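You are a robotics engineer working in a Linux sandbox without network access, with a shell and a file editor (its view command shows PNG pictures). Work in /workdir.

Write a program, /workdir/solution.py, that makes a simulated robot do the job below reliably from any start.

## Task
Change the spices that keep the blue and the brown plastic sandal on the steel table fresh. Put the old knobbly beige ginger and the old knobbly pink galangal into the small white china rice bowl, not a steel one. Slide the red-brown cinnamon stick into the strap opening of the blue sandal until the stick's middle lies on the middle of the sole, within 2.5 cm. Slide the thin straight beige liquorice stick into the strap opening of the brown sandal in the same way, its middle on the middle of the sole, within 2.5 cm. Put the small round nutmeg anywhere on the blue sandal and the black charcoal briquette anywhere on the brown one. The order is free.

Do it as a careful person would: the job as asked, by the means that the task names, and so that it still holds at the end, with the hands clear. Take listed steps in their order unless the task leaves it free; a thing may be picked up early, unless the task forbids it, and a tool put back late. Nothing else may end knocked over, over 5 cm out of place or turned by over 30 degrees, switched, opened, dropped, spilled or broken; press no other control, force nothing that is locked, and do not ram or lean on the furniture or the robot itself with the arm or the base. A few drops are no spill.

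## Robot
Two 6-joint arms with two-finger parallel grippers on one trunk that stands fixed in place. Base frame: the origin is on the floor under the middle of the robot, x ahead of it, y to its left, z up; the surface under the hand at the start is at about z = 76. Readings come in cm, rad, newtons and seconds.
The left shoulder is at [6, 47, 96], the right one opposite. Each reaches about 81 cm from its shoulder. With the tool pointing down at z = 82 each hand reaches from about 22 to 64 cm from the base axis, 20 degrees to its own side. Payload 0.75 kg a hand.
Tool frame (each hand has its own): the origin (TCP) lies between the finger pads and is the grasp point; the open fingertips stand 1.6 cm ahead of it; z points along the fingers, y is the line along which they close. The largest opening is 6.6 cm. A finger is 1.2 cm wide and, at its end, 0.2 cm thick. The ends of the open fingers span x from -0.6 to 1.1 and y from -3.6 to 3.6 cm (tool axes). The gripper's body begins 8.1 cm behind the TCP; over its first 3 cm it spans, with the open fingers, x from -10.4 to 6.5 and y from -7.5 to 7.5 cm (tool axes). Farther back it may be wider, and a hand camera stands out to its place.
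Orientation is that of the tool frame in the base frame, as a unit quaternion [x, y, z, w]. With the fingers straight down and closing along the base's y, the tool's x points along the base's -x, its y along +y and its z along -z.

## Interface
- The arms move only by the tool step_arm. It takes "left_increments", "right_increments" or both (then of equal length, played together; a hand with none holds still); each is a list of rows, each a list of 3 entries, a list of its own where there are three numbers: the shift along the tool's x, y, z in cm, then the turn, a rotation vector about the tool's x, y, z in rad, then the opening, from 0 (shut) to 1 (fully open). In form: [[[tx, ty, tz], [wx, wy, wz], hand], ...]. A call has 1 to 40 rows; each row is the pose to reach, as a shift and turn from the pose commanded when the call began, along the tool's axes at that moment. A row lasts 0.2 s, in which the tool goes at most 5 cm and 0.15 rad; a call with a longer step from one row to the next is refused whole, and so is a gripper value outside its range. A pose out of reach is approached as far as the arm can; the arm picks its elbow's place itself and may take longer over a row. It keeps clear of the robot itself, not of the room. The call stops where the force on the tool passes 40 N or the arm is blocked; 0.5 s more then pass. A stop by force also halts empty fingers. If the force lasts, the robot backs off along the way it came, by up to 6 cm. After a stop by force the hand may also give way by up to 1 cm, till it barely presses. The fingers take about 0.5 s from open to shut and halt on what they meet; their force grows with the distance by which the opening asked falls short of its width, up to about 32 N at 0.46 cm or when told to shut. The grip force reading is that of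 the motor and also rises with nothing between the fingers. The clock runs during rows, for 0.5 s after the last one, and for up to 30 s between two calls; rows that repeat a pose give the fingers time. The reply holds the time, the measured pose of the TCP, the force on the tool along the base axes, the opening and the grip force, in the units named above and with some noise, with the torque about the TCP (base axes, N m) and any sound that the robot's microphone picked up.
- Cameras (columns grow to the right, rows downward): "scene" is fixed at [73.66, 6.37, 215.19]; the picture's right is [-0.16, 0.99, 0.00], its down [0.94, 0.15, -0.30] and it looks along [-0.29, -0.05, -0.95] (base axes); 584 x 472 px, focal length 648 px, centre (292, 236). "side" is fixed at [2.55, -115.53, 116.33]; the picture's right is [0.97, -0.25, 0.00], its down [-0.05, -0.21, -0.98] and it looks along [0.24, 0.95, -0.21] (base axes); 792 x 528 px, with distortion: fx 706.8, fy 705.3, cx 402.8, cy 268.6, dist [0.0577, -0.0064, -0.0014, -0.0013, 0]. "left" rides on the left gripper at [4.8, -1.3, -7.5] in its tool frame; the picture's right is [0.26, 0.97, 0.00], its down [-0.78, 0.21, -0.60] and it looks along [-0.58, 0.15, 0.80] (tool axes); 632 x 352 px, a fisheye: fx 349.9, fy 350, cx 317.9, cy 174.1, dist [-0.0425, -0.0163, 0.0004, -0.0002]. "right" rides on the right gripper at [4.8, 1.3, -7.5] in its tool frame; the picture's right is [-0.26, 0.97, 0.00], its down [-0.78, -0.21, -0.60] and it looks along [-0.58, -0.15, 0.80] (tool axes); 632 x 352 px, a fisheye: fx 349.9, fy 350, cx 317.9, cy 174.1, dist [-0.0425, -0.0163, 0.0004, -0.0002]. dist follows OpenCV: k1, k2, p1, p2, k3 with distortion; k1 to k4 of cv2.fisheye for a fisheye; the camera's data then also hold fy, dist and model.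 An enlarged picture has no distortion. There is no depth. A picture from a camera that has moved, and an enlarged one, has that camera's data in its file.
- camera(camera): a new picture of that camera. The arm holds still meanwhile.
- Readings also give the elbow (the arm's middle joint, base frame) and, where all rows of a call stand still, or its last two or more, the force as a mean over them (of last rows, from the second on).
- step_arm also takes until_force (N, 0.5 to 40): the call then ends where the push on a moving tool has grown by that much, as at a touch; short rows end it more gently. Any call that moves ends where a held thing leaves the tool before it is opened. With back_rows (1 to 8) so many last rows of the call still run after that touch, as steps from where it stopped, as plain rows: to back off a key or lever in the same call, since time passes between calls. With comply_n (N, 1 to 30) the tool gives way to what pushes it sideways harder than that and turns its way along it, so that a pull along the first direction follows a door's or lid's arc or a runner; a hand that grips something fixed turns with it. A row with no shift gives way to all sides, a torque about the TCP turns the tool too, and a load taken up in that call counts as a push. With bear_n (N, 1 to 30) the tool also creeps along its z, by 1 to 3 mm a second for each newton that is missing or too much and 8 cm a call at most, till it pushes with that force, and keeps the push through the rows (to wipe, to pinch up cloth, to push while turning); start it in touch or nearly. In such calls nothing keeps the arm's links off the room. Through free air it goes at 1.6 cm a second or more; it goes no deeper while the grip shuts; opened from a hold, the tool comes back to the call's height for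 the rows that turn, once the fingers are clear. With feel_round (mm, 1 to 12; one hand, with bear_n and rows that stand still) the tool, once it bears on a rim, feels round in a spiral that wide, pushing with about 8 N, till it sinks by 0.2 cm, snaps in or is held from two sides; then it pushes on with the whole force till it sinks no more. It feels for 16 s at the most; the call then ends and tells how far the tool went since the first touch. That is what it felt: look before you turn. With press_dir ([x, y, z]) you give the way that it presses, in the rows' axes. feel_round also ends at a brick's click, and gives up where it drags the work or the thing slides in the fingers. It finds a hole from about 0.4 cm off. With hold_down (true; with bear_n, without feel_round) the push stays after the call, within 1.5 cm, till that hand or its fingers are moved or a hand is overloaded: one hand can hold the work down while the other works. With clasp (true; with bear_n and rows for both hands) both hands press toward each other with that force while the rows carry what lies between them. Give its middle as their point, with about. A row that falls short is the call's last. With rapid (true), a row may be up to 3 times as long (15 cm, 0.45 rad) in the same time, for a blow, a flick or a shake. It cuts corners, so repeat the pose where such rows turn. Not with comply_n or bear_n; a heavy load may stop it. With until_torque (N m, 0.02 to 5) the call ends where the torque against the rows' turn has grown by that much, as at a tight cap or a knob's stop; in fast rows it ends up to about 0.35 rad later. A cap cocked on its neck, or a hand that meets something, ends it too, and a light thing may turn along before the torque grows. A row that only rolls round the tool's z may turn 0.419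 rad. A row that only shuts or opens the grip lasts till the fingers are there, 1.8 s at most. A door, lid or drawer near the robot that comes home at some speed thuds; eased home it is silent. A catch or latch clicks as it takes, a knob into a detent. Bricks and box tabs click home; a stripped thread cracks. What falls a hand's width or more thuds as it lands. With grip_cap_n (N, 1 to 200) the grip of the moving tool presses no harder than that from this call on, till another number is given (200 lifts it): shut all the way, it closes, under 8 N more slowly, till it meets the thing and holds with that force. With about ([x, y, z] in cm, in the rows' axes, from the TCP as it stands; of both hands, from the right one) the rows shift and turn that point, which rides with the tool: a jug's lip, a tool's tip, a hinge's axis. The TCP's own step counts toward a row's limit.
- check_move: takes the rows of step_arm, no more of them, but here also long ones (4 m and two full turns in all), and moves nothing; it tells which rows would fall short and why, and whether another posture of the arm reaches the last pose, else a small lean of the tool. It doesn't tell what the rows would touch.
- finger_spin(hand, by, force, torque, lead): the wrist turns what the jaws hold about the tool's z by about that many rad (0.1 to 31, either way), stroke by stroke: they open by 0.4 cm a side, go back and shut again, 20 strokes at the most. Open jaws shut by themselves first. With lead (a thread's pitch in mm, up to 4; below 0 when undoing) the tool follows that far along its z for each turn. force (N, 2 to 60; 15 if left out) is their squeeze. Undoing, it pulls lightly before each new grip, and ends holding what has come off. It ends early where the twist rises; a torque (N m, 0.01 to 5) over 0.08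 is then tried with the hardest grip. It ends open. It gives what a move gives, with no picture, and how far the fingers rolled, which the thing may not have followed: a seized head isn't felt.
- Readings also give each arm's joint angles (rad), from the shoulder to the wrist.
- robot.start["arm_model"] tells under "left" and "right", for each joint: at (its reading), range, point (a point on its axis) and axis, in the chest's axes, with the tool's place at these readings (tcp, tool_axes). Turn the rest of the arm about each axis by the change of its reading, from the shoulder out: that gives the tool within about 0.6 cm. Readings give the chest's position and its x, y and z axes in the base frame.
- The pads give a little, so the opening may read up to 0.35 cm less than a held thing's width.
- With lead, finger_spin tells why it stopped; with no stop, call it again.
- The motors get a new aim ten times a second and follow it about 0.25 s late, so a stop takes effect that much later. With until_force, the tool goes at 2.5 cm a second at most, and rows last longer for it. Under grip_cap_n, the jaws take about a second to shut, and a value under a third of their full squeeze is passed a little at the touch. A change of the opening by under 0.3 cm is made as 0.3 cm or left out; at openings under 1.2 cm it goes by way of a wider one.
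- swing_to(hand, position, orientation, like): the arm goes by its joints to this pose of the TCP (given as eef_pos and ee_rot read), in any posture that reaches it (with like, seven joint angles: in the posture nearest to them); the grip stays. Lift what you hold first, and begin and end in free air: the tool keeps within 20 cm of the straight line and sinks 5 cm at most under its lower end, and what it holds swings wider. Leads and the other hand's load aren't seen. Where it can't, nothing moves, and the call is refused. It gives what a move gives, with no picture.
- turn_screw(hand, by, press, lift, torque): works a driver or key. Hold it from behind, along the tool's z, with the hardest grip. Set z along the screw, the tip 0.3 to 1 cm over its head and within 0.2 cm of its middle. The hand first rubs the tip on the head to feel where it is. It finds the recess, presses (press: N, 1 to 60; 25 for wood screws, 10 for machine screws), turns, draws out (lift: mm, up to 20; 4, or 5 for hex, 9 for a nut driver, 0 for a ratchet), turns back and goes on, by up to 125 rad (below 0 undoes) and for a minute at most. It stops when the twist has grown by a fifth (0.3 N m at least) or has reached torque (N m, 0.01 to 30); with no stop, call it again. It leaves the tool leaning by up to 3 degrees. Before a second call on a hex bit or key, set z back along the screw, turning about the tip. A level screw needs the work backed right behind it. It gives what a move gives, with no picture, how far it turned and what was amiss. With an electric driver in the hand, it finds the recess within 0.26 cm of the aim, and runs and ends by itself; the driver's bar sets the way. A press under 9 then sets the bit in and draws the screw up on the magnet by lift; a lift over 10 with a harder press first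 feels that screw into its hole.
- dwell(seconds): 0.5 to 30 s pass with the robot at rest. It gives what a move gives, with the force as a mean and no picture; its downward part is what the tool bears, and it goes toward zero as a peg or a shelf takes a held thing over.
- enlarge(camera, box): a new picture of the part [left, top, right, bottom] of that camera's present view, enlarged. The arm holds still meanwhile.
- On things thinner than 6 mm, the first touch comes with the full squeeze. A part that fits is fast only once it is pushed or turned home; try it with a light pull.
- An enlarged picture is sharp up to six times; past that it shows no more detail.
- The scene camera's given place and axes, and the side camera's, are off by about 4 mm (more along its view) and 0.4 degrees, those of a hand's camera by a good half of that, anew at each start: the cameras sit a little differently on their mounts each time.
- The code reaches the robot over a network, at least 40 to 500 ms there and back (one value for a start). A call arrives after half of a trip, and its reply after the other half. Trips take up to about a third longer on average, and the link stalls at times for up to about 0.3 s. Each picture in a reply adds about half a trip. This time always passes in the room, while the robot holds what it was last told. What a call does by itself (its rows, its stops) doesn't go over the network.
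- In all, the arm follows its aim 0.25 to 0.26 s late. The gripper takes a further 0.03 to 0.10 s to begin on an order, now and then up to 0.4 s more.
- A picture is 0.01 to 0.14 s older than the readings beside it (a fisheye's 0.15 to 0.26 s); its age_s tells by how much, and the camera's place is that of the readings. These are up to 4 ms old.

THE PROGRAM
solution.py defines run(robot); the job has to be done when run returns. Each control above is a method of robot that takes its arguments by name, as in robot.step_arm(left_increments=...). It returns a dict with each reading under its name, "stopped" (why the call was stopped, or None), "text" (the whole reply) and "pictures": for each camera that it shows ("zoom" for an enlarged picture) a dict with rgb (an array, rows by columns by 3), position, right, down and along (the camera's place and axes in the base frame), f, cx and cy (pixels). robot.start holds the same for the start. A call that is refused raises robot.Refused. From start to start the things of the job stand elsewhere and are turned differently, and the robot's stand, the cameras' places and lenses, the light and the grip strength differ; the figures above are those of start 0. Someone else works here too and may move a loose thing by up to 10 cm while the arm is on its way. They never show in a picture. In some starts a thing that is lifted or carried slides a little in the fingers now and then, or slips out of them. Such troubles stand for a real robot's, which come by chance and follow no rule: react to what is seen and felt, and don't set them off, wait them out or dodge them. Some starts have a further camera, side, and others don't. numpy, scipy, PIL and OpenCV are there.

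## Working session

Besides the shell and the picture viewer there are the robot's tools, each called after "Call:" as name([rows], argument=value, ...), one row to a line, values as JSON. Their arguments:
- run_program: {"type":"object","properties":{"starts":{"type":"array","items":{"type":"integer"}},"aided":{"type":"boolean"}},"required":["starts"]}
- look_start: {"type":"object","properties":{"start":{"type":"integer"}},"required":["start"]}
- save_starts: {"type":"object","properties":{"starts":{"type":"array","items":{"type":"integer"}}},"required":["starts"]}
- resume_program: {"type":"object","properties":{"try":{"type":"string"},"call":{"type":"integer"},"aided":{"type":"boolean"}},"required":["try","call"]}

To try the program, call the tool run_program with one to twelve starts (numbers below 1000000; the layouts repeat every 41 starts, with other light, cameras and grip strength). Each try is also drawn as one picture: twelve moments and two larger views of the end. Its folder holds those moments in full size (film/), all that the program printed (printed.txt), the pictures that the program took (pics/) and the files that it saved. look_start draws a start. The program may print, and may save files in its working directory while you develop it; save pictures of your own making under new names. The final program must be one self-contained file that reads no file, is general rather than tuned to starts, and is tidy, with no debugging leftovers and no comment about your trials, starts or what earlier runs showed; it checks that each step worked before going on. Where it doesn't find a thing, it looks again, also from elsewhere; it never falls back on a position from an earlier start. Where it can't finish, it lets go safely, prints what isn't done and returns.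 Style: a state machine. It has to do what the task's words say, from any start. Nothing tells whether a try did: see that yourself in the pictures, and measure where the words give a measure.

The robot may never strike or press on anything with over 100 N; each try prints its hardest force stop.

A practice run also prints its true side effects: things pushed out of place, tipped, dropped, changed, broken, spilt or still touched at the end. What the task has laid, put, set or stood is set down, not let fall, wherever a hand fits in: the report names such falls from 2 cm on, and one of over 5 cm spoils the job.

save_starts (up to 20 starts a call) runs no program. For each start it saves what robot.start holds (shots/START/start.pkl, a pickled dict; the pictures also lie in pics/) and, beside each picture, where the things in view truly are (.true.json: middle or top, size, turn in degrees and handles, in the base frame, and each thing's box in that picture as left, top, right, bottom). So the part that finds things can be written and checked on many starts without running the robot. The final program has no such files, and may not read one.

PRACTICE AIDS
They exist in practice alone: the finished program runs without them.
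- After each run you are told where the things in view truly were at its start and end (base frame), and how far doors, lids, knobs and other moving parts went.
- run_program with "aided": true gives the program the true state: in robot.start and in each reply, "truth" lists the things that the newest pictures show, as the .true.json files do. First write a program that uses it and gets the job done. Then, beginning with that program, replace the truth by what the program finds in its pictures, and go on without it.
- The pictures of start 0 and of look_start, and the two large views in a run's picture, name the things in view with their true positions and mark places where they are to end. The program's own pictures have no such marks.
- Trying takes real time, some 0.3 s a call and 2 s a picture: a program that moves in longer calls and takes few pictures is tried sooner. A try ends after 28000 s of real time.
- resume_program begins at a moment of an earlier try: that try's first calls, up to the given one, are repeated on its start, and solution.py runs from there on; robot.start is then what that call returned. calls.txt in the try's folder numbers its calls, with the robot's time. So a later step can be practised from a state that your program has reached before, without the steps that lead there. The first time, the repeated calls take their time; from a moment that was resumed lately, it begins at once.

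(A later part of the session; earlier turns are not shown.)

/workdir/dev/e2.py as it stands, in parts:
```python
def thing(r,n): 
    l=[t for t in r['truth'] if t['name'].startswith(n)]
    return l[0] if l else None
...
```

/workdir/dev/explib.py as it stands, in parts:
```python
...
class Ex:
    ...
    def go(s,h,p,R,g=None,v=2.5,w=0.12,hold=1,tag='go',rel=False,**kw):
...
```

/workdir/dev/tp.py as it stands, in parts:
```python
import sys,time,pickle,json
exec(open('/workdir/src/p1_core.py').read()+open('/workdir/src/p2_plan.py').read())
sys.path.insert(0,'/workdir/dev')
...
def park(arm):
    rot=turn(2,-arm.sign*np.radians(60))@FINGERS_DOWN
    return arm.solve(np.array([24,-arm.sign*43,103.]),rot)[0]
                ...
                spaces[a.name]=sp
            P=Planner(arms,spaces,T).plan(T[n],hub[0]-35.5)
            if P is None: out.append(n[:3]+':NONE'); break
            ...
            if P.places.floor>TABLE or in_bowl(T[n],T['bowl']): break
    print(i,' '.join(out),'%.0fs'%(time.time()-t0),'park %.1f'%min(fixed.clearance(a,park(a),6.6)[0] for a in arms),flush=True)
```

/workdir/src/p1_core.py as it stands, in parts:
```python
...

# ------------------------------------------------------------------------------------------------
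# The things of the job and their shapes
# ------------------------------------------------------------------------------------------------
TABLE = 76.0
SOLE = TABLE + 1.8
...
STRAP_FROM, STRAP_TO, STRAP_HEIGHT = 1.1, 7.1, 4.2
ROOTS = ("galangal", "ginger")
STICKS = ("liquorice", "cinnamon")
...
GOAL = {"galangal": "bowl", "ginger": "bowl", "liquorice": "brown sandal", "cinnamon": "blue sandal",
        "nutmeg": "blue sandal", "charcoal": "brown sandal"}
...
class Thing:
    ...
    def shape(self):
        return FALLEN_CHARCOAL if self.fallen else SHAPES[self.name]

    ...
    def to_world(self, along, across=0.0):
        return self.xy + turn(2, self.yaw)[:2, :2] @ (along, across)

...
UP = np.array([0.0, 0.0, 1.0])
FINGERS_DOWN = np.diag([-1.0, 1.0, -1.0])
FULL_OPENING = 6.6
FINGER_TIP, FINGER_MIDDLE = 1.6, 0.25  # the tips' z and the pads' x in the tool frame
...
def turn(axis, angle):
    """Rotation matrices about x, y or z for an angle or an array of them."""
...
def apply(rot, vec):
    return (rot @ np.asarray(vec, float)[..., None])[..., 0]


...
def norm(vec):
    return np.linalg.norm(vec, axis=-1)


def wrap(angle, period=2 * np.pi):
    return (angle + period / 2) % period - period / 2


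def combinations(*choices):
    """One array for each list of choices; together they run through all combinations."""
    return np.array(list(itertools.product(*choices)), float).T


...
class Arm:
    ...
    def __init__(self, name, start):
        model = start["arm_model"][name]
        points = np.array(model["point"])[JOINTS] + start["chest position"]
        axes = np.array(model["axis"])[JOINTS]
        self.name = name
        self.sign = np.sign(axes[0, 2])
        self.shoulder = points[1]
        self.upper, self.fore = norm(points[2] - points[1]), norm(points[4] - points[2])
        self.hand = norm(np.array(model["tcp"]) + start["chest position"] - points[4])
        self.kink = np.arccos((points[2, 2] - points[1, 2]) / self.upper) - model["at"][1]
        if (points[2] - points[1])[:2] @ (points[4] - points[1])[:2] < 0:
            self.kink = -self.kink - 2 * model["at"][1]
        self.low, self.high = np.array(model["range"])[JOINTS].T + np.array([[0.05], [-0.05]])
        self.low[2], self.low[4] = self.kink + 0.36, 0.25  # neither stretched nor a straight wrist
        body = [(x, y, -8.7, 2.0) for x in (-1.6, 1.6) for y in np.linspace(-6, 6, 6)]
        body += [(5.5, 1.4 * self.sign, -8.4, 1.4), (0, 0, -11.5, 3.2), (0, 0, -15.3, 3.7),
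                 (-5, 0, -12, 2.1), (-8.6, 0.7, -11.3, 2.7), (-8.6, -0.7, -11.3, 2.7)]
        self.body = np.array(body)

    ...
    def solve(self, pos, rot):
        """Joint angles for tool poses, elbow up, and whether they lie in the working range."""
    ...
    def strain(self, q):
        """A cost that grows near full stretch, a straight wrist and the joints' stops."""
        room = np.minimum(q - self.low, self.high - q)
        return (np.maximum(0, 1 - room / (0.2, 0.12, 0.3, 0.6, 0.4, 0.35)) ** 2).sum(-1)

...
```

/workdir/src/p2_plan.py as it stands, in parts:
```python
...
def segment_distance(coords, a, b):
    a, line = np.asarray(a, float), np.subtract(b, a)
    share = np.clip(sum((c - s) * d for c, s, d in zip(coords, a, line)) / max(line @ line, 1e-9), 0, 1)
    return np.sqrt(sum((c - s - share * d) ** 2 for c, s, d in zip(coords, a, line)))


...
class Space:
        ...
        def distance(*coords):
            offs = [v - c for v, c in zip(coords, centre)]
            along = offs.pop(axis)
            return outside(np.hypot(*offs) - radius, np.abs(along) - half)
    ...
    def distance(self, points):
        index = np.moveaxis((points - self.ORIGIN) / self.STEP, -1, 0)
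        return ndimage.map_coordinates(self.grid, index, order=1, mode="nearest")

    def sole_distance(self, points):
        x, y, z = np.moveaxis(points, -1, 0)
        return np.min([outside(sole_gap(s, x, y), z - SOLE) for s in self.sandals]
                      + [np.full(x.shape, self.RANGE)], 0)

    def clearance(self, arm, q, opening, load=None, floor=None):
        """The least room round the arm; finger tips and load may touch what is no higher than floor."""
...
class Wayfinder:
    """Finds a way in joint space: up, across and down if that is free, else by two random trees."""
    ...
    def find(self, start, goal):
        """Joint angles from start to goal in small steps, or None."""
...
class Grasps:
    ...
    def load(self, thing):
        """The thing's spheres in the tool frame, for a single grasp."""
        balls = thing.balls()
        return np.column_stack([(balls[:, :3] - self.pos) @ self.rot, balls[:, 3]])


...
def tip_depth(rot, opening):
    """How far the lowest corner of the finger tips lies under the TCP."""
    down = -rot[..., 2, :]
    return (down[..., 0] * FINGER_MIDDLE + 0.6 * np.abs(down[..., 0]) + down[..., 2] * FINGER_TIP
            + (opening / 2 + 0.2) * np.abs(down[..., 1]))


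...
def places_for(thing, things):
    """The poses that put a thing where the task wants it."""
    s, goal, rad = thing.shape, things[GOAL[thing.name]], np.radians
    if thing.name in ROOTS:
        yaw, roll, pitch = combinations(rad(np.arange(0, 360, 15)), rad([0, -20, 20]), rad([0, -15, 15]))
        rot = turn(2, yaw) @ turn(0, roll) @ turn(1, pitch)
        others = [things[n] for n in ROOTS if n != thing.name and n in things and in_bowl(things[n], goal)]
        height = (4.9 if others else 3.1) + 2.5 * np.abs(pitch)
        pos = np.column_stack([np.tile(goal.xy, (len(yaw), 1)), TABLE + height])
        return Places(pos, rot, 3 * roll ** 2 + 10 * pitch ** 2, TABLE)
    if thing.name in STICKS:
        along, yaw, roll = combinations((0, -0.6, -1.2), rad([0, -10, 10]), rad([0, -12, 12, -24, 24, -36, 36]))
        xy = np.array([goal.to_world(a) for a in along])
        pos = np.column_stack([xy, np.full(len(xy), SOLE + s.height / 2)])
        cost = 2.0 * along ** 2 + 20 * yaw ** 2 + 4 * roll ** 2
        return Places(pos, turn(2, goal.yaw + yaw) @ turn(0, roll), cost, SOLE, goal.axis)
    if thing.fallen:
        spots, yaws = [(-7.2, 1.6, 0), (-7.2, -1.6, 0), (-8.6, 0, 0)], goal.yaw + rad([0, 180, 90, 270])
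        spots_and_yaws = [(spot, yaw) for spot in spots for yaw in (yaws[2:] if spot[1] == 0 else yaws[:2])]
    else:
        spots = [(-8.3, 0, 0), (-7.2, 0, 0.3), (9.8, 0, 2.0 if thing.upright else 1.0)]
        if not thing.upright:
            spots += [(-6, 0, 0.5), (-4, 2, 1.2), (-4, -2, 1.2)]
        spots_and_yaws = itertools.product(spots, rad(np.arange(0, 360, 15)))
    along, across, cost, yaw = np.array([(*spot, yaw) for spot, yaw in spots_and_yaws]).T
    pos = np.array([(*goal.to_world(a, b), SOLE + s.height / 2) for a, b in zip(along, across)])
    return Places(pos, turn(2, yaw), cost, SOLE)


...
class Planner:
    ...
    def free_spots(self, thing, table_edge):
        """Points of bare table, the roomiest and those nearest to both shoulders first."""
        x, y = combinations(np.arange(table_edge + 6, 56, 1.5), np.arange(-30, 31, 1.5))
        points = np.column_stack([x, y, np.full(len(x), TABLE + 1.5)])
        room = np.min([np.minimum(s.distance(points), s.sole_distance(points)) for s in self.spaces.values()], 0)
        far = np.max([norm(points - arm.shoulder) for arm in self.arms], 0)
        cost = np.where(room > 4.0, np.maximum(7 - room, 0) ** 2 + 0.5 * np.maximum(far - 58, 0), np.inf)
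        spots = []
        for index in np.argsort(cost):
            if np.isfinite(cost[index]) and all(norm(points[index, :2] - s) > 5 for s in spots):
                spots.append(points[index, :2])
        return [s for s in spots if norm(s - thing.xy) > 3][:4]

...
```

```bash
cd /workdir; python3 - <<'E'
s=open('src/p2_plan.py').read()
i=s.index('# ------------------------------------------------------------------------------------------------\n# Grasps and places')
open('src/p2_space.py','w').write(s[:i].rstrip()+'\n')
E
rm src/p2_plan.py; cat > src/p3_plan.py <<'E'


# ------------------------------------------------------------------------------------------------
# Grasps and places
# ------------------------------------------------------------------------------------------------

class Batch:
    """A dataclass of arrays with one row for each candidate."""

    def take(self, index):
        return replace(self, **{k: v[index] for k, v in vars(self).items() if isinstance(v, np.ndarray)})


@dataclass
class Grasps(Batch):
    """Tool poses in the frame of the thing as it lies in the hand.

    On the table that frame is the thing's own, turned by `spin`; the shutting fingers turn it further
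    by `skew` about `anchor`.  `way_out` leads from the grasp to where the hand hovers."""
    spin: np.ndarray
    skew: np.ndarray
    anchor: np.ndarray
    pos: np.ndarray
    rot: np.ndarray
    way_out: np.ndarray
    opening: np.ndarray
    cost: np.ndarray

    def route(self, thing):
        """TCP points (..., 3, 3) and tool axes from the grasp on this thing out to the hover."""
        heading = turn(2, thing.yaw + self.spin + self.skew)
        pos = thing.centre + apply(turn(2, thing.yaw + self.spin), self.anchor) + apply(heading, self.pos - self.anchor)
        points = pos[..., None, :] + apply(heading[..., None, :, :], self.way_out)
        return points, np.broadcast_to((heading @ self.rot)[..., None, :, :], points.shape + (3,))

    def load(self, thing):
        """The thing's spheres in the tool frame, for a single grasp."""
        balls = thing.balls()
        return np.column_stack([(balls[:, :3] - self.pos) @ self.rot, balls[:, 3]])


@dataclass
class Places(Batch):
    """Poses in which a thing may be let go: its middle, its axes and the height of what bears it.

    A stick comes in along `slide`, from where its nose is still clear of the strap, and may start
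    with its nose raised by `nose_up`."""
    pos: np.ndarray
    rot: np.ndarray
    cost: np.ndarray
    floor: float
    slide: np.ndarray = None
    nose_up: np.ndarray = None

    def route(self, thing, grasp):
        """TCP points and tool axes from the place out to the hover, for a single grasp."""
        rot = self.rot @ grasp.rot
        pos = self.pos + apply(self.rot, grasp.pos)
        sunk = self.floor + tip_depth(rot, release_opening(thing)) - 0.25 - pos[..., 2]
        pos = pos + np.maximum(sunk, 0)[..., None] * UP
        if self.slide is None:
            points = pos[..., None, :] + way_out(rot, 1.5 if thing.name not in ROOTS else 2.5)
            return points, np.broadcast_to(rot[..., None, :, :], points.shape + (3,))
        across = np.cross(self.slide, UP)
        raised = Rotation.from_rotvec(across * (self.nose_up / norm(across))[..., None]).as_matrix()
        grip = apply(self.rot, grasp.anchor - grasp.pos)
        start = pos + grip - apply(raised, grip) - self.slide
        return (np.stack([pos, pos + 0.6 * UP, start + 0.8 * UP, start + 5 * UP], -2),
                np.stack([rot, rot, raised @ rot, raised @ rot], -3))


def way_out(rot, lift, level=0.0):
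    """Offsets of the TCP: none, up by lift, then back along the tool (or level, as that goes to 1)."""
    back = -rot[..., 2] * (1 - np.multiply.outer(level, 0.8 * UP))
    up = np.broadcast_to(np.multiply.outer(lift, UP), back.shape)
    return np.stack([0 * up, up, up + 4.5 * back / norm(back)[..., None]], -2)


def tip_depth(rot, opening):
    """How far the lowest corner of the finger tips lies under the TCP."""
    down = -rot[..., 2, :]
    return (down[..., 0] * FINGER_MIDDLE + 0.6 * np.abs(down[..., 0]) + down[..., 2] * FINGER_TIP
            + (opening / 2 + 0.2) * np.abs(down[..., 1]))


def release_opening(thing):
    return min(thing.shape.width + (2.2 if thing.name in ROOTS else 1.5), FULL_OPENING)


def sample(wide, count, *ranges):
    """Values for some parameters, each given as (usual values, widest range or list of values)."""
    if not wide:
        return combinations(*[usual for usual, _ in ranges])
    rng = np.random.default_rng(1)
    return np.array([rng.choice(span, count) if isinstance(span, list) else rng.uniform(*span, count)
                     for _, span in ranges], float)


def grasps_for(thing, wide):
    """The usual grasps of a thing, or a wide choice for tight spots."""
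    s, rad, count = thing.shape, np.radians, 40000
    none, half_turns = ((0,), [0]), ((0, 180), [0, 180])
    any_turn, openings = (range(0, 360, 15), (0, 360)), (s.openings, (s.openings[1] - 0.4, FULL_OPENING))
    if thing.name in STICKS:
        end = -s.length / 2
        ranges = (half_turns, none, half_turns, (range(-50, 51, 10), list(range(-50, 51, 4))), ((0, -8, 8), [0, -8, 8]),
                  (s.openings, list(s.openings)), ((end + 1.3,), [end + 1.3, end + 1.0]), none)
        depth, gap, least_bite, count = 1.25, 0.0, 0.18, 3000
    elif thing.upright:
        ranges = (any_turn, none, none, (range(-70, 71, 10), (-88, 88)), ((0,), (-12, 12)),
                  openings, none, ((2.6,), (0, 3)))
        depth, gap, least_bite = 0.3, 0.0, -np.inf
    elif thing.name == "nutmeg":
        ranges = (any_turn, none, none, (range(-40, 41, 10), (-55, 55)), ((0, -8, 8), (-15, 15)),
                  (s.openings, (3.2, 4.8)), none, none)
        depth, gap, least_bite = 0.7, 0.1, 0.3
    else:
        ranges = (half_turns, ((0, -12, 12, -24, 24), (-48, 48)), none, (range(-60, 61, 10), (-72, 72)),
                  ((0, -8, 8), (-18, 18)), openings, ((0,), (1.2 - s.length / 2, s.length / 2 - 1.2)), none)
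        depth, gap, least_bite = 0.7, 0.15, 0.3
    spin, skew, flip, pitch, roll, opening, along, height, low = sample(wide, count, *ranges, ((0,), [0, 0, 1]))
    spin, skew, flip, pitch, roll = rad([spin, skew, flip, pitch, roll])
    anchor = np.stack([along, 0 * along, height], 1)
    rot = turn(0, roll) @ turn(1, pitch) @ FINGERS_DOWN @ turn(2, flip)
    pos = anchor - apply(rot, (FINGER_MIDDLE, 0, depth))
    sunk = gap + tip_depth(rot, opening) - pos[:, 2] - s.height / 2
    pos += ((sunk if thing.name in STICKS else np.maximum(sunk, 0)) / np.cos(roll))[:, None] * turn(0, roll)[..., 2]
    flat = turn(0, -roll)
    bite = tip_depth(flat @ rot, 0 * opening) - apply(flat, pos)[:, 2]
    pads = np.array([(FINGER_MIDDLE + side * (0.6 + 0.36 * back), y, FINGER_TIP - back)
                     for side in (-1, 0, 1) for y in (-0.5, 0.5) for back in (0, 1, 2, 3)])
    pads = pads * np.stack([np.ones_like(opening), opening, np.ones_like(opening)], 1)[:, None]
    pads = anchor[:, None] + apply(turn(2, skew)[:, None], (pos - anchor)[:, None] + apply(rot[:, None], pads))
    balls = thing.balls()
    play = segment_distance(np.moveaxis(pads, -1, 0), balls[0, :3], balls[-1, :3]).min(1) - balls[0, 3]
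    cost = 1.2 * pitch ** 2 + 20 * roll ** 2 + 4 * skew ** 2 + 0.3 * (flip > 0) + 0.3 * low
    cost += 2.5 * np.maximum(min(1.4, (s.openings[0] - 2 * balls[0, 3]) / 2) - play, 0) ** 2
    cost += 0.6 * np.maximum(s.openings[0] - opening, 0) / (s.openings[0] - s.openings[1])
    if thing.name in STICKS:
        cost += 2 * (1.3 - s.length / 2 - along)
    elif thing.upright:
        cost += 0.5 * np.abs(wrap(spin, np.pi / 3)) + 0.3 * np.abs(height - 2.6)
    else:
        cost += 0.5 * along ** 2 + 0.5 * wrap(spin, np.pi) ** 2
    grasps = Grasps(spin, skew, anchor, pos, rot, way_out(rot, 1.5 - low, low), opening, cost)
    return grasps.take((bite >= least_bite) & (play > 0.25))


def places_for(thing, things, wide):
    """The poses that put a thing where the task wants it."""
    s, goal, rad = thing.shape, things[GOAL[thing.name]], np.radians
    if thing.name in ROOTS:
        yaw, roll, pitch = rad(combinations(range(0, 360, 15), (0, -20, 20), (0, -15, 15)))
        others = [things[n] for n in ROOTS if n != thing.name and n in things and in_bowl(things[n], goal)]
        height = TABLE + (4.7 if others else 3.0) + 2.5 * np.abs(pitch)
        pos = np.column_stack([np.tile(goal.xy, (len(yaw), 1)), height])
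        return Places(pos, turn(2, yaw) @ turn(0, roll) @ turn(1, pitch), 3 * roll ** 2 + 10 * pitch ** 2, TABLE)
    if thing.name in STICKS:
        along, yaw, roll, nose_up, gap = sample(
            wide, 3000, ((0, -0.6), (-1.5, 0)), ((0, -10, 10), (-24, 24)), (range(-36, 37, 12), (-56, 56)),
            ((0,), (0, 11)), ((1.6,), (0.6, 1.6)))
        yaw, roll, nose_up = rad([yaw, roll, nose_up])
        pos = np.append(goal.xy, SOLE + s.height / 2) + along[:, None] * goal.axis
        slide = (along + s.length / 2 - STRAP_FROM + gap)[:, None] * goal.axis
        cost = 1.6 * along ** 2 + 14 * yaw ** 2 + 4 * roll ** 2 + 20 * nose_up ** 2 + (1.6 - gap) ** 2
        return Places(pos, turn(2, goal.yaw + yaw) @ turn(0, roll), cost, SOLE, slide, nose_up)
    if thing.fallen:
        spots = [(-8.6, 0, 0, goal.yaw + rad(a)) for a in (90, 270, 70, 250, 110, 290)]
    else:
        spots = [(-8.4, 0, 0), (-7.4, 0, 0.4), (9.8, 0, 2.0 if thing.upright else 1.0)]
        if not thing.upright:
            spots += [(-6.2, 0, 0.6), (-4, 2.2, 1.5), (-4, -2.2, 1.5)]
        spots = [(*spot, rad(a)) for spot in spots for a in range(0, 360, 5 if wide else 15)]
    along, across, cost, yaw = np.array(spots).T
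    pos = np.array([(*goal.to_world(a, b), SOLE + s.height / 2) for a, b in zip(along, across)])
    return Places(pos, turn(2, yaw), cost, SOLE)


def in_bowl(thing, bowl):
    return norm(thing.xy - bowl.xy) < 3.6


@dataclass
class Plan:
    """One carry: which arm takes the thing how, and where it lets go."""
    arm: Arm
    grasp: Grasps
    place: Places
    cost: float
    is_stop: bool = False


class Planner:
    """Chooses arm, grasp and place for a thing, with a stop on the table where one carry will not do."""

    STOP_COST, EASY = 4.0, 3.5

    def __init__(self, arms, spaces, things, table_edge):
        self.arms, self.spaces, self.things, self.table_edge = arms, spaces, things, table_edge

    def route_cost(self, arm, route, opening, floor, cost, limit, load=None, loaded_from=0):
        """Adds the cost of each route to `cost`; infinite where out of reach, not free or over the limit."""
        q, ok = arm.solve(*route)
        cost = cost + arm.strain(q).max(1)
        alive = np.flatnonzero(ok.all(1) & (np.abs(np.diff(q, axis=1)).max((1, 2)) < 0.7) & (cost < limit))
        room, opening = np.full(len(q), np.inf), np.broadcast_to(opening, len(q))
        for i in range(q.shape[1]):
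            if len(alive):
                room[alive] = np.minimum(room[alive], self.spaces[arm.name].clearance(
                    arm, q[alive, i], opening[alive], load if i >= loaded_from else None, floor))
                alive = alive[room[alive] > 0]
        out = np.full(len(q), np.inf)
        out[alive] = cost[alive] + 1.6 * np.maximum(1.8 - room[alive], 0) ** 2
        return out

    def best_place(self, arm, thing, grasp, places, limit=np.inf):
        """Cost and pose of the best of these places for one grasp."""
        places = places.take(places.cost < limit)
        if not len(places.cost):
            return np.inf, None
        route = places.route(thing, grasp)
        tilt = 0.5 * (1 + route[1][:, 0, 2, 2])
        loaded_from = 3 if places.slide is not None else 2 if thing.name in ROOTS else 0
        cost = self.route_cost(arm, route, release_opening(thing), places.floor, places.cost + tilt, limit,
                               grasp.load(thing), loaded_from)
        index = int(np.argmin(cost))
        return cost[index], places.take(index)

    def direct(self, thing, places, wide, limit=np.inf):
        """The cheapest single carry under the limit, or None."""
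        best, grasps = None, grasps_for(thing, wide)
        for arm in self.arms:
            if norm(places.pos[:, :2] - arm.shoulder[:2]).min() > arm.upper + arm.fore + arm.hand:
                continue
            costs = self.route_cost(arm, grasps.route(thing), grasps.opening, thing.floor, grasps.cost, limit)
            tried = []
            for index in np.argsort(costs):
                grasp = grasps.take(index)
                if costs[index] >= limit or len(tried) > 80:
                    break
                key = np.append(grasp.rot[2], 0.1 * grasp.anchor)
                if any(norm(key - other) < 0.025 for other in tried):
                    continue
                tried.append(key)
                cost, place = self.best_place(arm, thing, grasp, places, limit - costs[index])
                if costs[index] + cost < limit:
                    limit = costs[index] + cost
                    best = Plan(arm, grasp, place, limit)
        return best

    def to_goal(self, thing, limit=np.inf):
        best = self.direct(thing, places_for(thing, self.things, False), False, limit)
        if best is None or best.cost > self.EASY:
            best = self.direct(thing, places_for(thing, self.things, True), True,
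                               best.cost if best else limit) or best
        return best

    def free_spots(self, thing):
        """Points of bare table, the roomiest and those nearest to both shoulders first."""
        x, y = combinations(np.arange(self.table_edge + 6, 56, 1.5), np.arange(-30, 31, 1.5))
        points = np.column_stack([x, y, np.full(len(x), TABLE + 1.5)])
        room = np.min([np.minimum(s.distance(points), s.sole_distance(points)) for s in self.spaces.values()], 0)
        far = np.max([norm(points - arm.shoulder) for arm in self.arms], 0)
        cost = np.where(room > 4.0, np.maximum(7 - room, 0) ** 2 + 0.5 * np.maximum(far - 58, 0), np.inf)
        spots = []
        for index in np.argsort(cost):
            if np.isfinite(cost[index]) and all(norm(points[index, :2] - s) > 5 for s in spots):
                spots.append(points[index, :2])
        return [s for s in spots if norm(s - thing.xy) > 3][:4]

    def stops(self, thing):
        """Places on the table, each costed with the carry from there to the goal."""
        rows = []
        for spot in self.free_spots(thing):
            for yaw in np.radians((0, 45, 90, 135) if thing.shape.length > 5 else (0,)):
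                stop = replace(thing, x=spot[0], y=spot[1], yaw=yaw, floor=TABLE)
                onward = self.direct(stop, places_for(stop, self.things, False), False)
                if onward is None and yaw == 0:
                    onward = self.to_goal(stop)
                if onward:
                    turns = np.radians(np.arange(0, 360, 180 if thing.shape.length > 5 else 15))
                    rows += [(*stop.centre, yaw + t, onward.cost + self.STOP_COST) for t in turns]
        rows = np.array(rows).reshape(-1, 5)
        return Places(rows[:, :3], turn(2, rows[:, 3]), rows[:, 4], TABLE)

    def plan(self, thing, may_stop=True):
        best = self.to_goal(thing)
        if may_stop and (best is None or best.cost > self.STOP_COST + 1):
            stops = self.stops(thing)
            for wide in (False, True):
                if len(stops.cost) and (best is None or best.cost > self.STOP_COST + wide * self.EASY):
                    first = self.direct(thing, stops, wide, best.cost if best else np.inf)
                    best = replace(first, is_stop=True) if first else best
        return best
E
python3 - <<'E'
s=open('/workdir/dev/tp.py').read()
s=s.replace("open('/workdir/src/p2_plan.py').read()","open('/workdir/src/p2_space.py').read()+open('/workdir/src/p3_plan.py').read()")
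a=s.index("            P=Planner"); b=s.index("    print(i,")
s=s[:a]+'''            P=Planner(arms,spaces,T,hub[0]-35.5).plan(T[n],k==0)
            if P is None: out.append(n[:3]+':NONE'); break
            g=P.grasp; a=P.arm; sp=spaces[a.name]; r0=g.route(T[n]); r1=P.place.route(T[n],g)
            q0=a.solve(*r0)[0]; q1=a.solve(*r1)[0]
            w=Wayfinder(sp,a,g.opening).find(park(a),q0[-1]); w2=Wayfinder(sp,a,T[n].shape.width,g.load(T[n])).find(q0[-1],q1[-1])
            room=min(sp.clearance(a,q0,g.opening,None,T[n].floor).min(),sp.clearance(a,q1,release_opening(T[n]),None,P.place.floor).min())
            Q=P.place.rot; c=P.place.pos
            out.append('%s:%s%.1f/t%d/%.1f%s'%(n[:3],a.name[0],P.cost,np.degrees(np.arccos(-r0[1][0,2,2])),room,('' if w is not None else ' NOWAY1')+('' if w2 is not None else ' NOWAY2')))
            T[n]=replace(T[n],x=c[0],y=c[1],yaw=np.arctan2(Q[1,0],Q[0,0]),floor=P.place.floor)
            if not P.is_stop: break
'''+s[b:]
s=s.replace(",'park %.1f'%min(fixed.clearance(a,park(a),6.6)[0] for a in arms)","")
open('/workdir/dev/tp.py','w').write(s)
s=open('/workdir/src/p1_core.py').read()
s=s.replace("+ np.array([[0.05], [-0.05]])\n        self.low[2], self.low[4] = self.kink + 0.36, 0.25","+ np.array([[0.03], [-0.03]])\n        self.low[2], self.low[4] = self.kink + 0.3, 0.25")
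open('/workdir/src/p1_core.py','w').write(s)
E
export OMP_NUM_THREADS=1; (python3 dev/tp.py 5 6 9 12 4 13 > /tmp/a.txt 2>&1 &  python3 dev/tp.py 14 20 22 16 19 25 26 28 0 > /tmp/b.txt 2>&1; wait); cat /tmp/a.txt /tmp/b.txt
```

```text
5 gal:l13.6/t30/0.2 gin:l1.1/t19/1.1 liq:l7.7/t14/0.4 cin:r0.2/t10/2.1 nut:r0.0/t0/1.9 cha:l5.0/t40/1.6 7s
6 gal:l9.9/t30/0.2 gin:r6.1/t10/1.9 gin:l1.9/t19/1.0 liq:NONE cin:r0.4/t19/2.0 nut:r0.0/t10/2.0 cha:l1.2/t50/2.9 11s
9 gal:NONE gin:r5.7/t0/3.0 gin:l1.7/t10/1.0 liq:r20.7/t6/2.6 liq:r16.7/t23/0.0 cin:r0.2/t10/2.1 nut:r0.0/t0/2.9 cha:l7.2/t50/1.0 19s
12 gal:l13.6/t29/0.4 gin:l2.2/t40/1.4 liq:NONE cin:r0.3/t10/2.0 nut:r0.0/t10/2.8 cha:l2.4/t59/1.2 8s
4 gal:l2.9/t29/0.7 gin:r6.3/t19/1.5 gin:l1.9/t19/1.0 liq:l0.4/t10/1.6 cin:r2.7/t16/1.1 nut:r0.6/t21/1.7 cha:l0.8/t29/1.5 3s
13 gal:l6.1/t32/0.3 gin:l0.9/t19/1.2 liq:l6.0/t18/0.5 cin:r0.5/t10/2.0 nut:r0.0/t0/2.9 cha:l0.7/t40/2.7 5s
14 gal:l2.0/t19/1.0 gin:r11.0/t34/0.5 gin:l0.1/t0/1.5 liq:l0.8/t19/1.4 cin:NONE nut:r1.6/t19/1.5 cha:l0.2/t19/2.2 10s
20 gal:l3.3/t29/0.7 gin:r3.4/t24/0.9 liq:r0.8/t29/1.7 cin:r0.2/t10/2.1 nut:r0.0/t0/2.9 cha:l5.0/t64/0.8 1s
22 gal:l2.8/t0/0.7 gin:l1.3/t19/1.0 liq:l0.1/t10/1.7 cin:r0.3/t10/2.0 nut:r0.0/t0/2.9 cha:l7.0/t70/0.2 2s
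16 gal:r10.5/t24/1.9 gal:l5.7/t40/0.2 gin:r11.5/t34/1.1 gin:l3.7/t38/0.5 liq:r4.3/t1/1.0 cin:r6.6/t18/0.9 nut:r1.6/t19/1.6 cha:r0.6/t29/3.6 8s
19 gal:l1.9/t10/1.0 gin:r4.2/t0/2.7 gin:l0.2/t10/1.5 liq:r0.6/t29/1.7 cin:r0.0/t10/2.1 nut:r0.0/t0/2.7 cha:l6.6/t73/0.4 5s
25 gal:l4.3/t33/0.4 gin:r7.0/t30/1.3 gin:l1.9/t19/1.0 liq:r0.1/t10/1.7 cin:r5.0/t23/0.8 nut:r0.9/t30/1.6 cha:r0.7/t40/2.7 4s
26 gal:r6.4/t16/0.1 gin:r4.0/t30/0.9 liq:r2.5/t0/1.2 cin:r5.8/t23/0.5 nut:r1.5/t40/1.4 cha:r1.0/t40/1.6 5s
28 gal:l5.3/t30/0.4 gin:l0.1/t0/1.5 liq:l6.8/t21/0.6 cin:r0.5/t19/2.0 nut:l0.0/t0/2.9 cha:l0.8/t40/2.7 6s
0 gal:l1.9/t10/1.0 gin:r4.3/t0/3.0 gin:l0.2/t10/1.4 liq:l0.1/t10/1.7 cin:r0.1/t10/2.1 nut:r0.0/t0/2.3 cha:l1.4/t50/2.1 2s
```

```bash
cd /workdir && ls -la . src dev runs && cat src/p1_core.py
```

```text
.:
total 40
drwxr-xr-x  9 agent agent 4096 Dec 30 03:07 .
drwxr-xr-x 22 root  root  4096 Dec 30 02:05 ..
drwxr-xr-x  2 agent agent 4096 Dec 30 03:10 dev
drwxr-xr-x  2 agent agent 4096 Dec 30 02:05 pics
drwxr-xr-x  6 agent agent 4096 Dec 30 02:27 runs
drwxr-xr-x 33 agent agent 4096 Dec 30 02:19 shots
-rw-r--r--  1 agent agent 3925 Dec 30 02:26 solution.py
drwxr-xr-x  2 agent agent 4096 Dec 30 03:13 src
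drwxr-xr-x  3 agent agent 4096 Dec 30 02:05 start0
drwxr-xr-x  2 agent agent 4096 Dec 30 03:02 view

dev:
total 52
drwxr-xr-x 2 agent agent 4096 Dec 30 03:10 .
drwxr-xr-x 9 agent agent 4096 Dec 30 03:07 ..
-rw-r--r-- 1 agent agent 2221 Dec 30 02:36 a2.py
-rw-r--r-- 1 agent agent 1725 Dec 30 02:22 e1.py
-rw-r--r-- 1 agent agent 1760 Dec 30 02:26 e2.py
-rw-r--r-- 1 agent agent 2165 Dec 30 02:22 explib.py
-rw-r--r-- 1 agent agent 2219 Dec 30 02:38 geo.py
-rw-r--r-- 1 agent agent 2027 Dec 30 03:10 hard.py
-rw-r--r-- 1 agent agent  609 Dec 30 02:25 m.py
-rw-r--r-- 1 agent agent  683 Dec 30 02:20 mont.py
-rw-r--r-- 1 agent agent 3101 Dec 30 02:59 ov.py
-rw-r--r-- 1 agent agent 1871 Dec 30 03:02 ov2.py
-rw-r--r-- 1 agent agent 2967 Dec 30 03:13 tp.py

runs:
total 24
drwxr-xr-x 6 agent agent 4096 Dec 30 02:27 .
drwxr-xr-x 9 agent agent 4096 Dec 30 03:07 ..
drwxr-xr-x 4 agent agent 4096 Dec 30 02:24 003_start0
drwxr-xr-x 4 agent agent 4096 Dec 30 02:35 004_start0
drwxr-xr-x 4 agent agent 4096 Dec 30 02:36 004_start11
drwxr-xr-x 4 agent agent 4096 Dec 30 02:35 004_start22

src:
total 48
drwxr-xr-x 2 agent agent  4096 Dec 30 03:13 .
drwxr-xr-x 9 agent agent  4096 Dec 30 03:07 ..
-rw-r--r-- 1 agent agent 10250 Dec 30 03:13 p1_core.py
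-rw-r--r-- 1 agent agent 12076 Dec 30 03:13 p2_space.py
-rw-r--r-- 1 agent agent 15188 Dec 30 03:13 p3_plan.py
"""Change the spices on the blue and the brown sandal.

The program is a state machine (class Job).  It surveys the table with the scene camera, chooses
a thing that is not yet where it belongs, plans a grasp and a way that keep clear of the two
machines, aims with the hand's camera, carries the thing, sets it down and surveys again, until
the pictures show that all six things are in place.  Lengths are in cm, angles in rad.
"""
import itertools
from dataclasses import dataclass, replace

import cv2
import numpy as np
from scipy import ndimage
from scipy.optimize import least_squares
from scipy.spatial.transform import Rotation

# ------------------------------------------------------------------------------------------------
# The things of the job and their shapes
# ------------------------------------------------------------------------------------------------

TABLE = 76.0
SOLE = TABLE + 1.8
BOWL_RIM = TABLE + 5.6
BOWL_WALL = np.array([(0, 0.5), (2.3, 0.6), (3.7, 1.7), (4.7, 3.5), (5.15, 5.5)])  # radius, height
HALF_SOLE = np.array([(-12.7, 2.1), (-12.2, 3.05), (-11.0, 3.55), (0, 4.5), (3, 4.7), (7, 4.5),
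                      (10, 4.2), (11.5, 3.3), (12.45, 1.8), (12.8, 0.3)])  # along, half width
STRAP_FROM, STRAP_TO, STRAP_HEIGHT = 1.1, 7.1, 4.2

ROOTS = ("galangal", "ginger")
STICKS = ("liquorice", "cinnamon")
SANDALS = ("blue sandal", "brown sandal")
GOAL = {"galangal": "bowl", "ginger": "bowl", "liquorice": "brown sandal", "cinnamon": "blue sandal",
        "nutmeg": "blue sandal", "charcoal": "brown sandal"}


@dataclass(frozen=True)
class Shape:
    """Size of a thing that is carried, and how the fingers treat it."""
    length: float
    width: float
    height: float
    openings: tuple
    squeeze: float


SHAPES = {"ginger": Shape(7.1, 2.2, 2.1, (5.8, 5.0), 14),
          "galangal": Shape(6.1, 2.3, 2.3, (5.4, 4.4), 14),
          "cinnamon": Shape(8.0, 1.4, 1.0, (4.2, 3.0), 11),
          "liquorice": Shape(7.1, 1.0, 0.9, (4.0, 2.8), 11),
          "nutmeg": Shape(2.6, 2.0, 1.9, (4.8, 3.8), 11),
          "charcoal": Shape(4.0, 3.5, 9.0, (6.6, 5.8), 16)}
FALLEN_CHARCOAL = Shape(9.0, 4.0, 3.5, (6.6, 6.0), 16)


@dataclass(frozen=True)
class Thing:
    """Where a thing lies: its middle, its heading and the height of what it rests on."""
    name: str
    x: float
    y: float
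    yaw: float = 0.0
    floor: float = TABLE
    fallen: bool = False

    @property
    def shape(self):
        return FALLEN_CHARCOAL if self.fallen else SHAPES[self.name]

    @property
    def upright(self):
        return self.name == "charcoal" and not self.fallen

    @property
    def xy(self):
        return np.array([self.x, self.y])

    @property
    def centre(self):
        return np.array([self.x, self.y, self.floor + self.shape.height / 2])

    @property
    def axis(self):
        return np.array([np.cos(self.yaw), np.sin(self.yaw), 0.0])

    def to_local(self, xy):
        """Along and across this thing, from its middle."""
        return (np.asarray(xy)[..., :2] - self.xy) @ turn(2, self.yaw)[:2, :2]

    def to_world(self, along, across=0.0):
        return self.xy + turn(2, self.yaw)[:2, :2] @ (along, across)

    def balls(self):
        """Spheres (x, y, z, radius) about the middle that fill the thing."""
        s = self.shape
        if self.upright:
            return np.array([(0, 0, z, 2.0) for z in np.linspace(-2.6, 2.6, 4)])
        radius = s.width / 2
        reach = s.length / 2 - radius
        return np.array([(x, 0, 0, radius) for x in np.linspace(-reach, reach, 5)])


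# ------------------------------------------------------------------------------------------------
# Geometry and the arms
# ------------------------------------------------------------------------------------------------

UP = np.array([0.0, 0.0, 1.0])
FINGERS_DOWN = np.diag([-1.0, 1.0, -1.0])
FULL_OPENING = 6.6
FINGER_TIP, FINGER_MIDDLE = 1.6, 0.25  # the tips' z and the pads' x in the tool frame
JOINTS = [0, 1, 3, 4, 5, 6]


def turn(axis, angle):
    """Rotation matrices about x, y or z for an angle or an array of them."""
    angle = np.asarray(angle, float)
    i, j = (axis + 1) % 3, (axis + 2) % 3
    out = np.zeros(angle.shape + (3, 3))
    out[..., axis, axis] = 1
    out[..., i, i] = out[..., j, j] = np.cos(angle)
    out[..., j, i] = np.sin(angle)
    out[..., i, j] = -np.sin(angle)
    return out


def apply(rot, vec):
    return (rot @ np.asarray(vec, float)[..., None])[..., 0]


def rotvec(rot):
    return Rotation.from_matrix(rot).as_rotvec()


def norm(vec):
    return np.linalg.norm(vec, axis=-1)


def wrap(angle, period=2 * np.pi):
    return (angle + period / 2) % period - period / 2


def combinations(*choices):
    """One array for each list of choices; together they run through all combinations."""
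    return np.array(list(itertools.product(*choices)), float).T


def finger_balls():
    """Spheres of one finger, with y counted from its pad; the first six are its tip."""
    levels = [(1.35, 0.6, 0.25), (0.55, 0.9, 0.35), (-0.6, 1.35, 0.55), (-2.0, 1.85, 0.8),
              (-3.5, 2.4, 1.1), (-5.0, 3.0, 1.4), (-6.8, 2.4, 1.6)]
    return np.array([(FINGER_MIDDLE * (z > -3) + side * (half - r), r, z, r)
                     for z, half, r in levels for side in (-1, 1)])


class Arm:
    """Kinematics of one arm and the spheres that stand for it in collision checks."""

    FINGER = finger_balls()
    TIPS = 12
    LINKS = [(0.0, 4.0), (0.12, 3.7), (0.24, 3.7), (0.36, 3.6), (0.5, 3.0), (0.66, 3.0), (0.82, 3.2),
             (1.0, 4.2)]  # from the wrist to the elbow: share of the way, radius

    def __init__(self, name, start):
        model = start["arm_model"][name]
        points = np.array(model["point"])[JOINTS] + start["chest position"]
        axes = np.array(model["axis"])[JOINTS]
        self.name = name
        self.sign = np.sign(axes[0, 2])
        self.shoulder = points[1]
        self.upper, self.fore = norm(points[2] - points[1]), norm(points[4] - points[2])
        self.hand = norm(np.array(model["tcp"]) + start["chest position"] - points[4])
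        self.kink = np.arccos((points[2, 2] - points[1, 2]) / self.upper) - model["at"][1]
        if (points[2] - points[1])[:2] @ (points[4] - points[1])[:2] < 0:
            self.kink = -self.kink - 2 * model["at"][1]
        self.low, self.high = np.array(model["range"])[JOINTS].T + np.array([[0.03], [-0.03]])
        self.low[2], self.low[4] = self.kink + 0.3, 0.25  # neither stretched nor a straight wrist
        body = [(x, y, -8.7, 2.0) for x in (-1.6, 1.6) for y in np.linspace(-6, 6, 6)]
        body += [(5.5, 1.4 * self.sign, -8.4, 1.4), (0, 0, -11.5, 3.2), (0, 0, -15.3, 3.7),
                 (-5, 0, -12, 2.1), (-8.6, 0.7, -11.3, 2.7), (-8.6, -0.7, -11.3, 2.7)]
        self.body = np.array(body)

    def frames(self, q):
        """TCP, tool axes, elbow and wrist for joint angles (..., 6)."""
        q = np.asarray(q, float)
        waist = turn(2, self.sign * q[..., 0])
        elbow = self.shoulder + self.upper * (waist @ turn(1, q[..., 1] + self.kink))[..., 2]
        rot = waist @ turn(1, q[..., 1] + q[..., 2])
        wrist = elbow + self.fore * rot[..., 2]
        rot = rot @ turn(2, self.sign * q[..., 3]) @ turn(1, q[..., 4]) @ turn(2, self.sign * q[..., 5])
        return wrist + self.hand * rot[..., 2], rot, elbow, wrist

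    def pose(self, q):
        return self.frames(q)[:2]

    def solve(self, pos, rot):
        """Joint angles for tool poses, elbow up, and whether they lie in the working range."""
        w = pos - self.hand * rot[..., 2] - self.shoulder
        out = np.hypot(w[..., 0], w[..., 1])
        cosine = (out ** 2 + w[..., 2] ** 2 - self.upper ** 2 - self.fore ** 2) / (2 * self.upper * self.fore)
        bend = np.arccos(np.clip(cosine, -1, 1))
        lean = np.arctan2(out, w[..., 2]) - np.arctan2(self.fore * np.sin(bend),
                                                       self.upper + self.fore * np.cos(bend))
        waist = np.arctan2(w[..., 1], w[..., 0])
        m = np.swapaxes(turn(2, waist) @ turn(1, lean + bend), -1, -2) @ rot
        q = np.stack([self.sign * waist, lean - self.kink, bend + self.kink,
                      self.sign * np.arctan2(m[..., 1, 2], m[..., 0, 2]),
                      np.arccos(np.clip(m[..., 2, 2], -1, 1)),
                      self.sign * np.arctan2(m[..., 2, 1], -m[..., 2, 0])], -1)
        return q, np.all((q >= self.low) & (q <= self.high), -1)

    def strain(self, q):
        """A cost that grows near full stretch, a straight wrist and the joints' stops."""
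        room = np.minimum(q - self.low, self.high - q)
        return (np.maximum(0, 1 - room / (0.2, 0.12, 0.3, 0.6, 0.4, 0.35)) ** 2).sum(-1)

    def balls(self, q, opening, load=None):
        """Centres (n, k, 3) and radii: finger tips, load, rest of the hand, arm."""
        pos, rot, elbow, wrist = self.frames(q)
        fingers = np.repeat(self.FINGER, 2, 0)
        sides = np.resize([1.0, -1.0], len(fingers))
        parts = [fingers[:self.TIPS], np.zeros((0, 4)) if load is None else load, fingers[self.TIPS:], self.body]
        balls = np.concatenate(parts)
        side = np.concatenate([sides[:self.TIPS], np.zeros(len(parts[1])), sides[self.TIPS:],
                               np.zeros(len(self.body))])
        local = np.repeat(balls[None, :, :3], len(pos), 0)
        moved = side != 0
        local[:, moved, 1] = side[moved] * (balls[moved, 1] + np.reshape(opening, (-1, 1)) / 2)
        share, radius = np.array(self.LINKS).T
        fore = wrist[:, None] + share[:, None] * (elbow - wrist)[:, None]
        upper = elbow[:, None] + np.array([[0.2], [0.4]]) * (self.shoulder - elbow)[:, None]
        centres = np.concatenate([pos[:, None] + local @ np.swapaxes(rot, 1, 2), fore, upper], 1)
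        return centres, np.concatenate([balls[:, 3], radius, (4.0, 4.0)])

    def self_clearance(self, q):
        """Distance of the hand's camera mount from the forearm."""
        pos, rot, elbow, wrist = self.frames(q)
        mount = pos + apply(rot, self.body[-1, :3] * (1, 0, 1)) - wrist
        line = (elbow - wrist) / self.fore
        along = np.clip((mount * line).sum(-1), 0, self.fore)
        return norm(mount - along[..., None] * line) - 6.5
```

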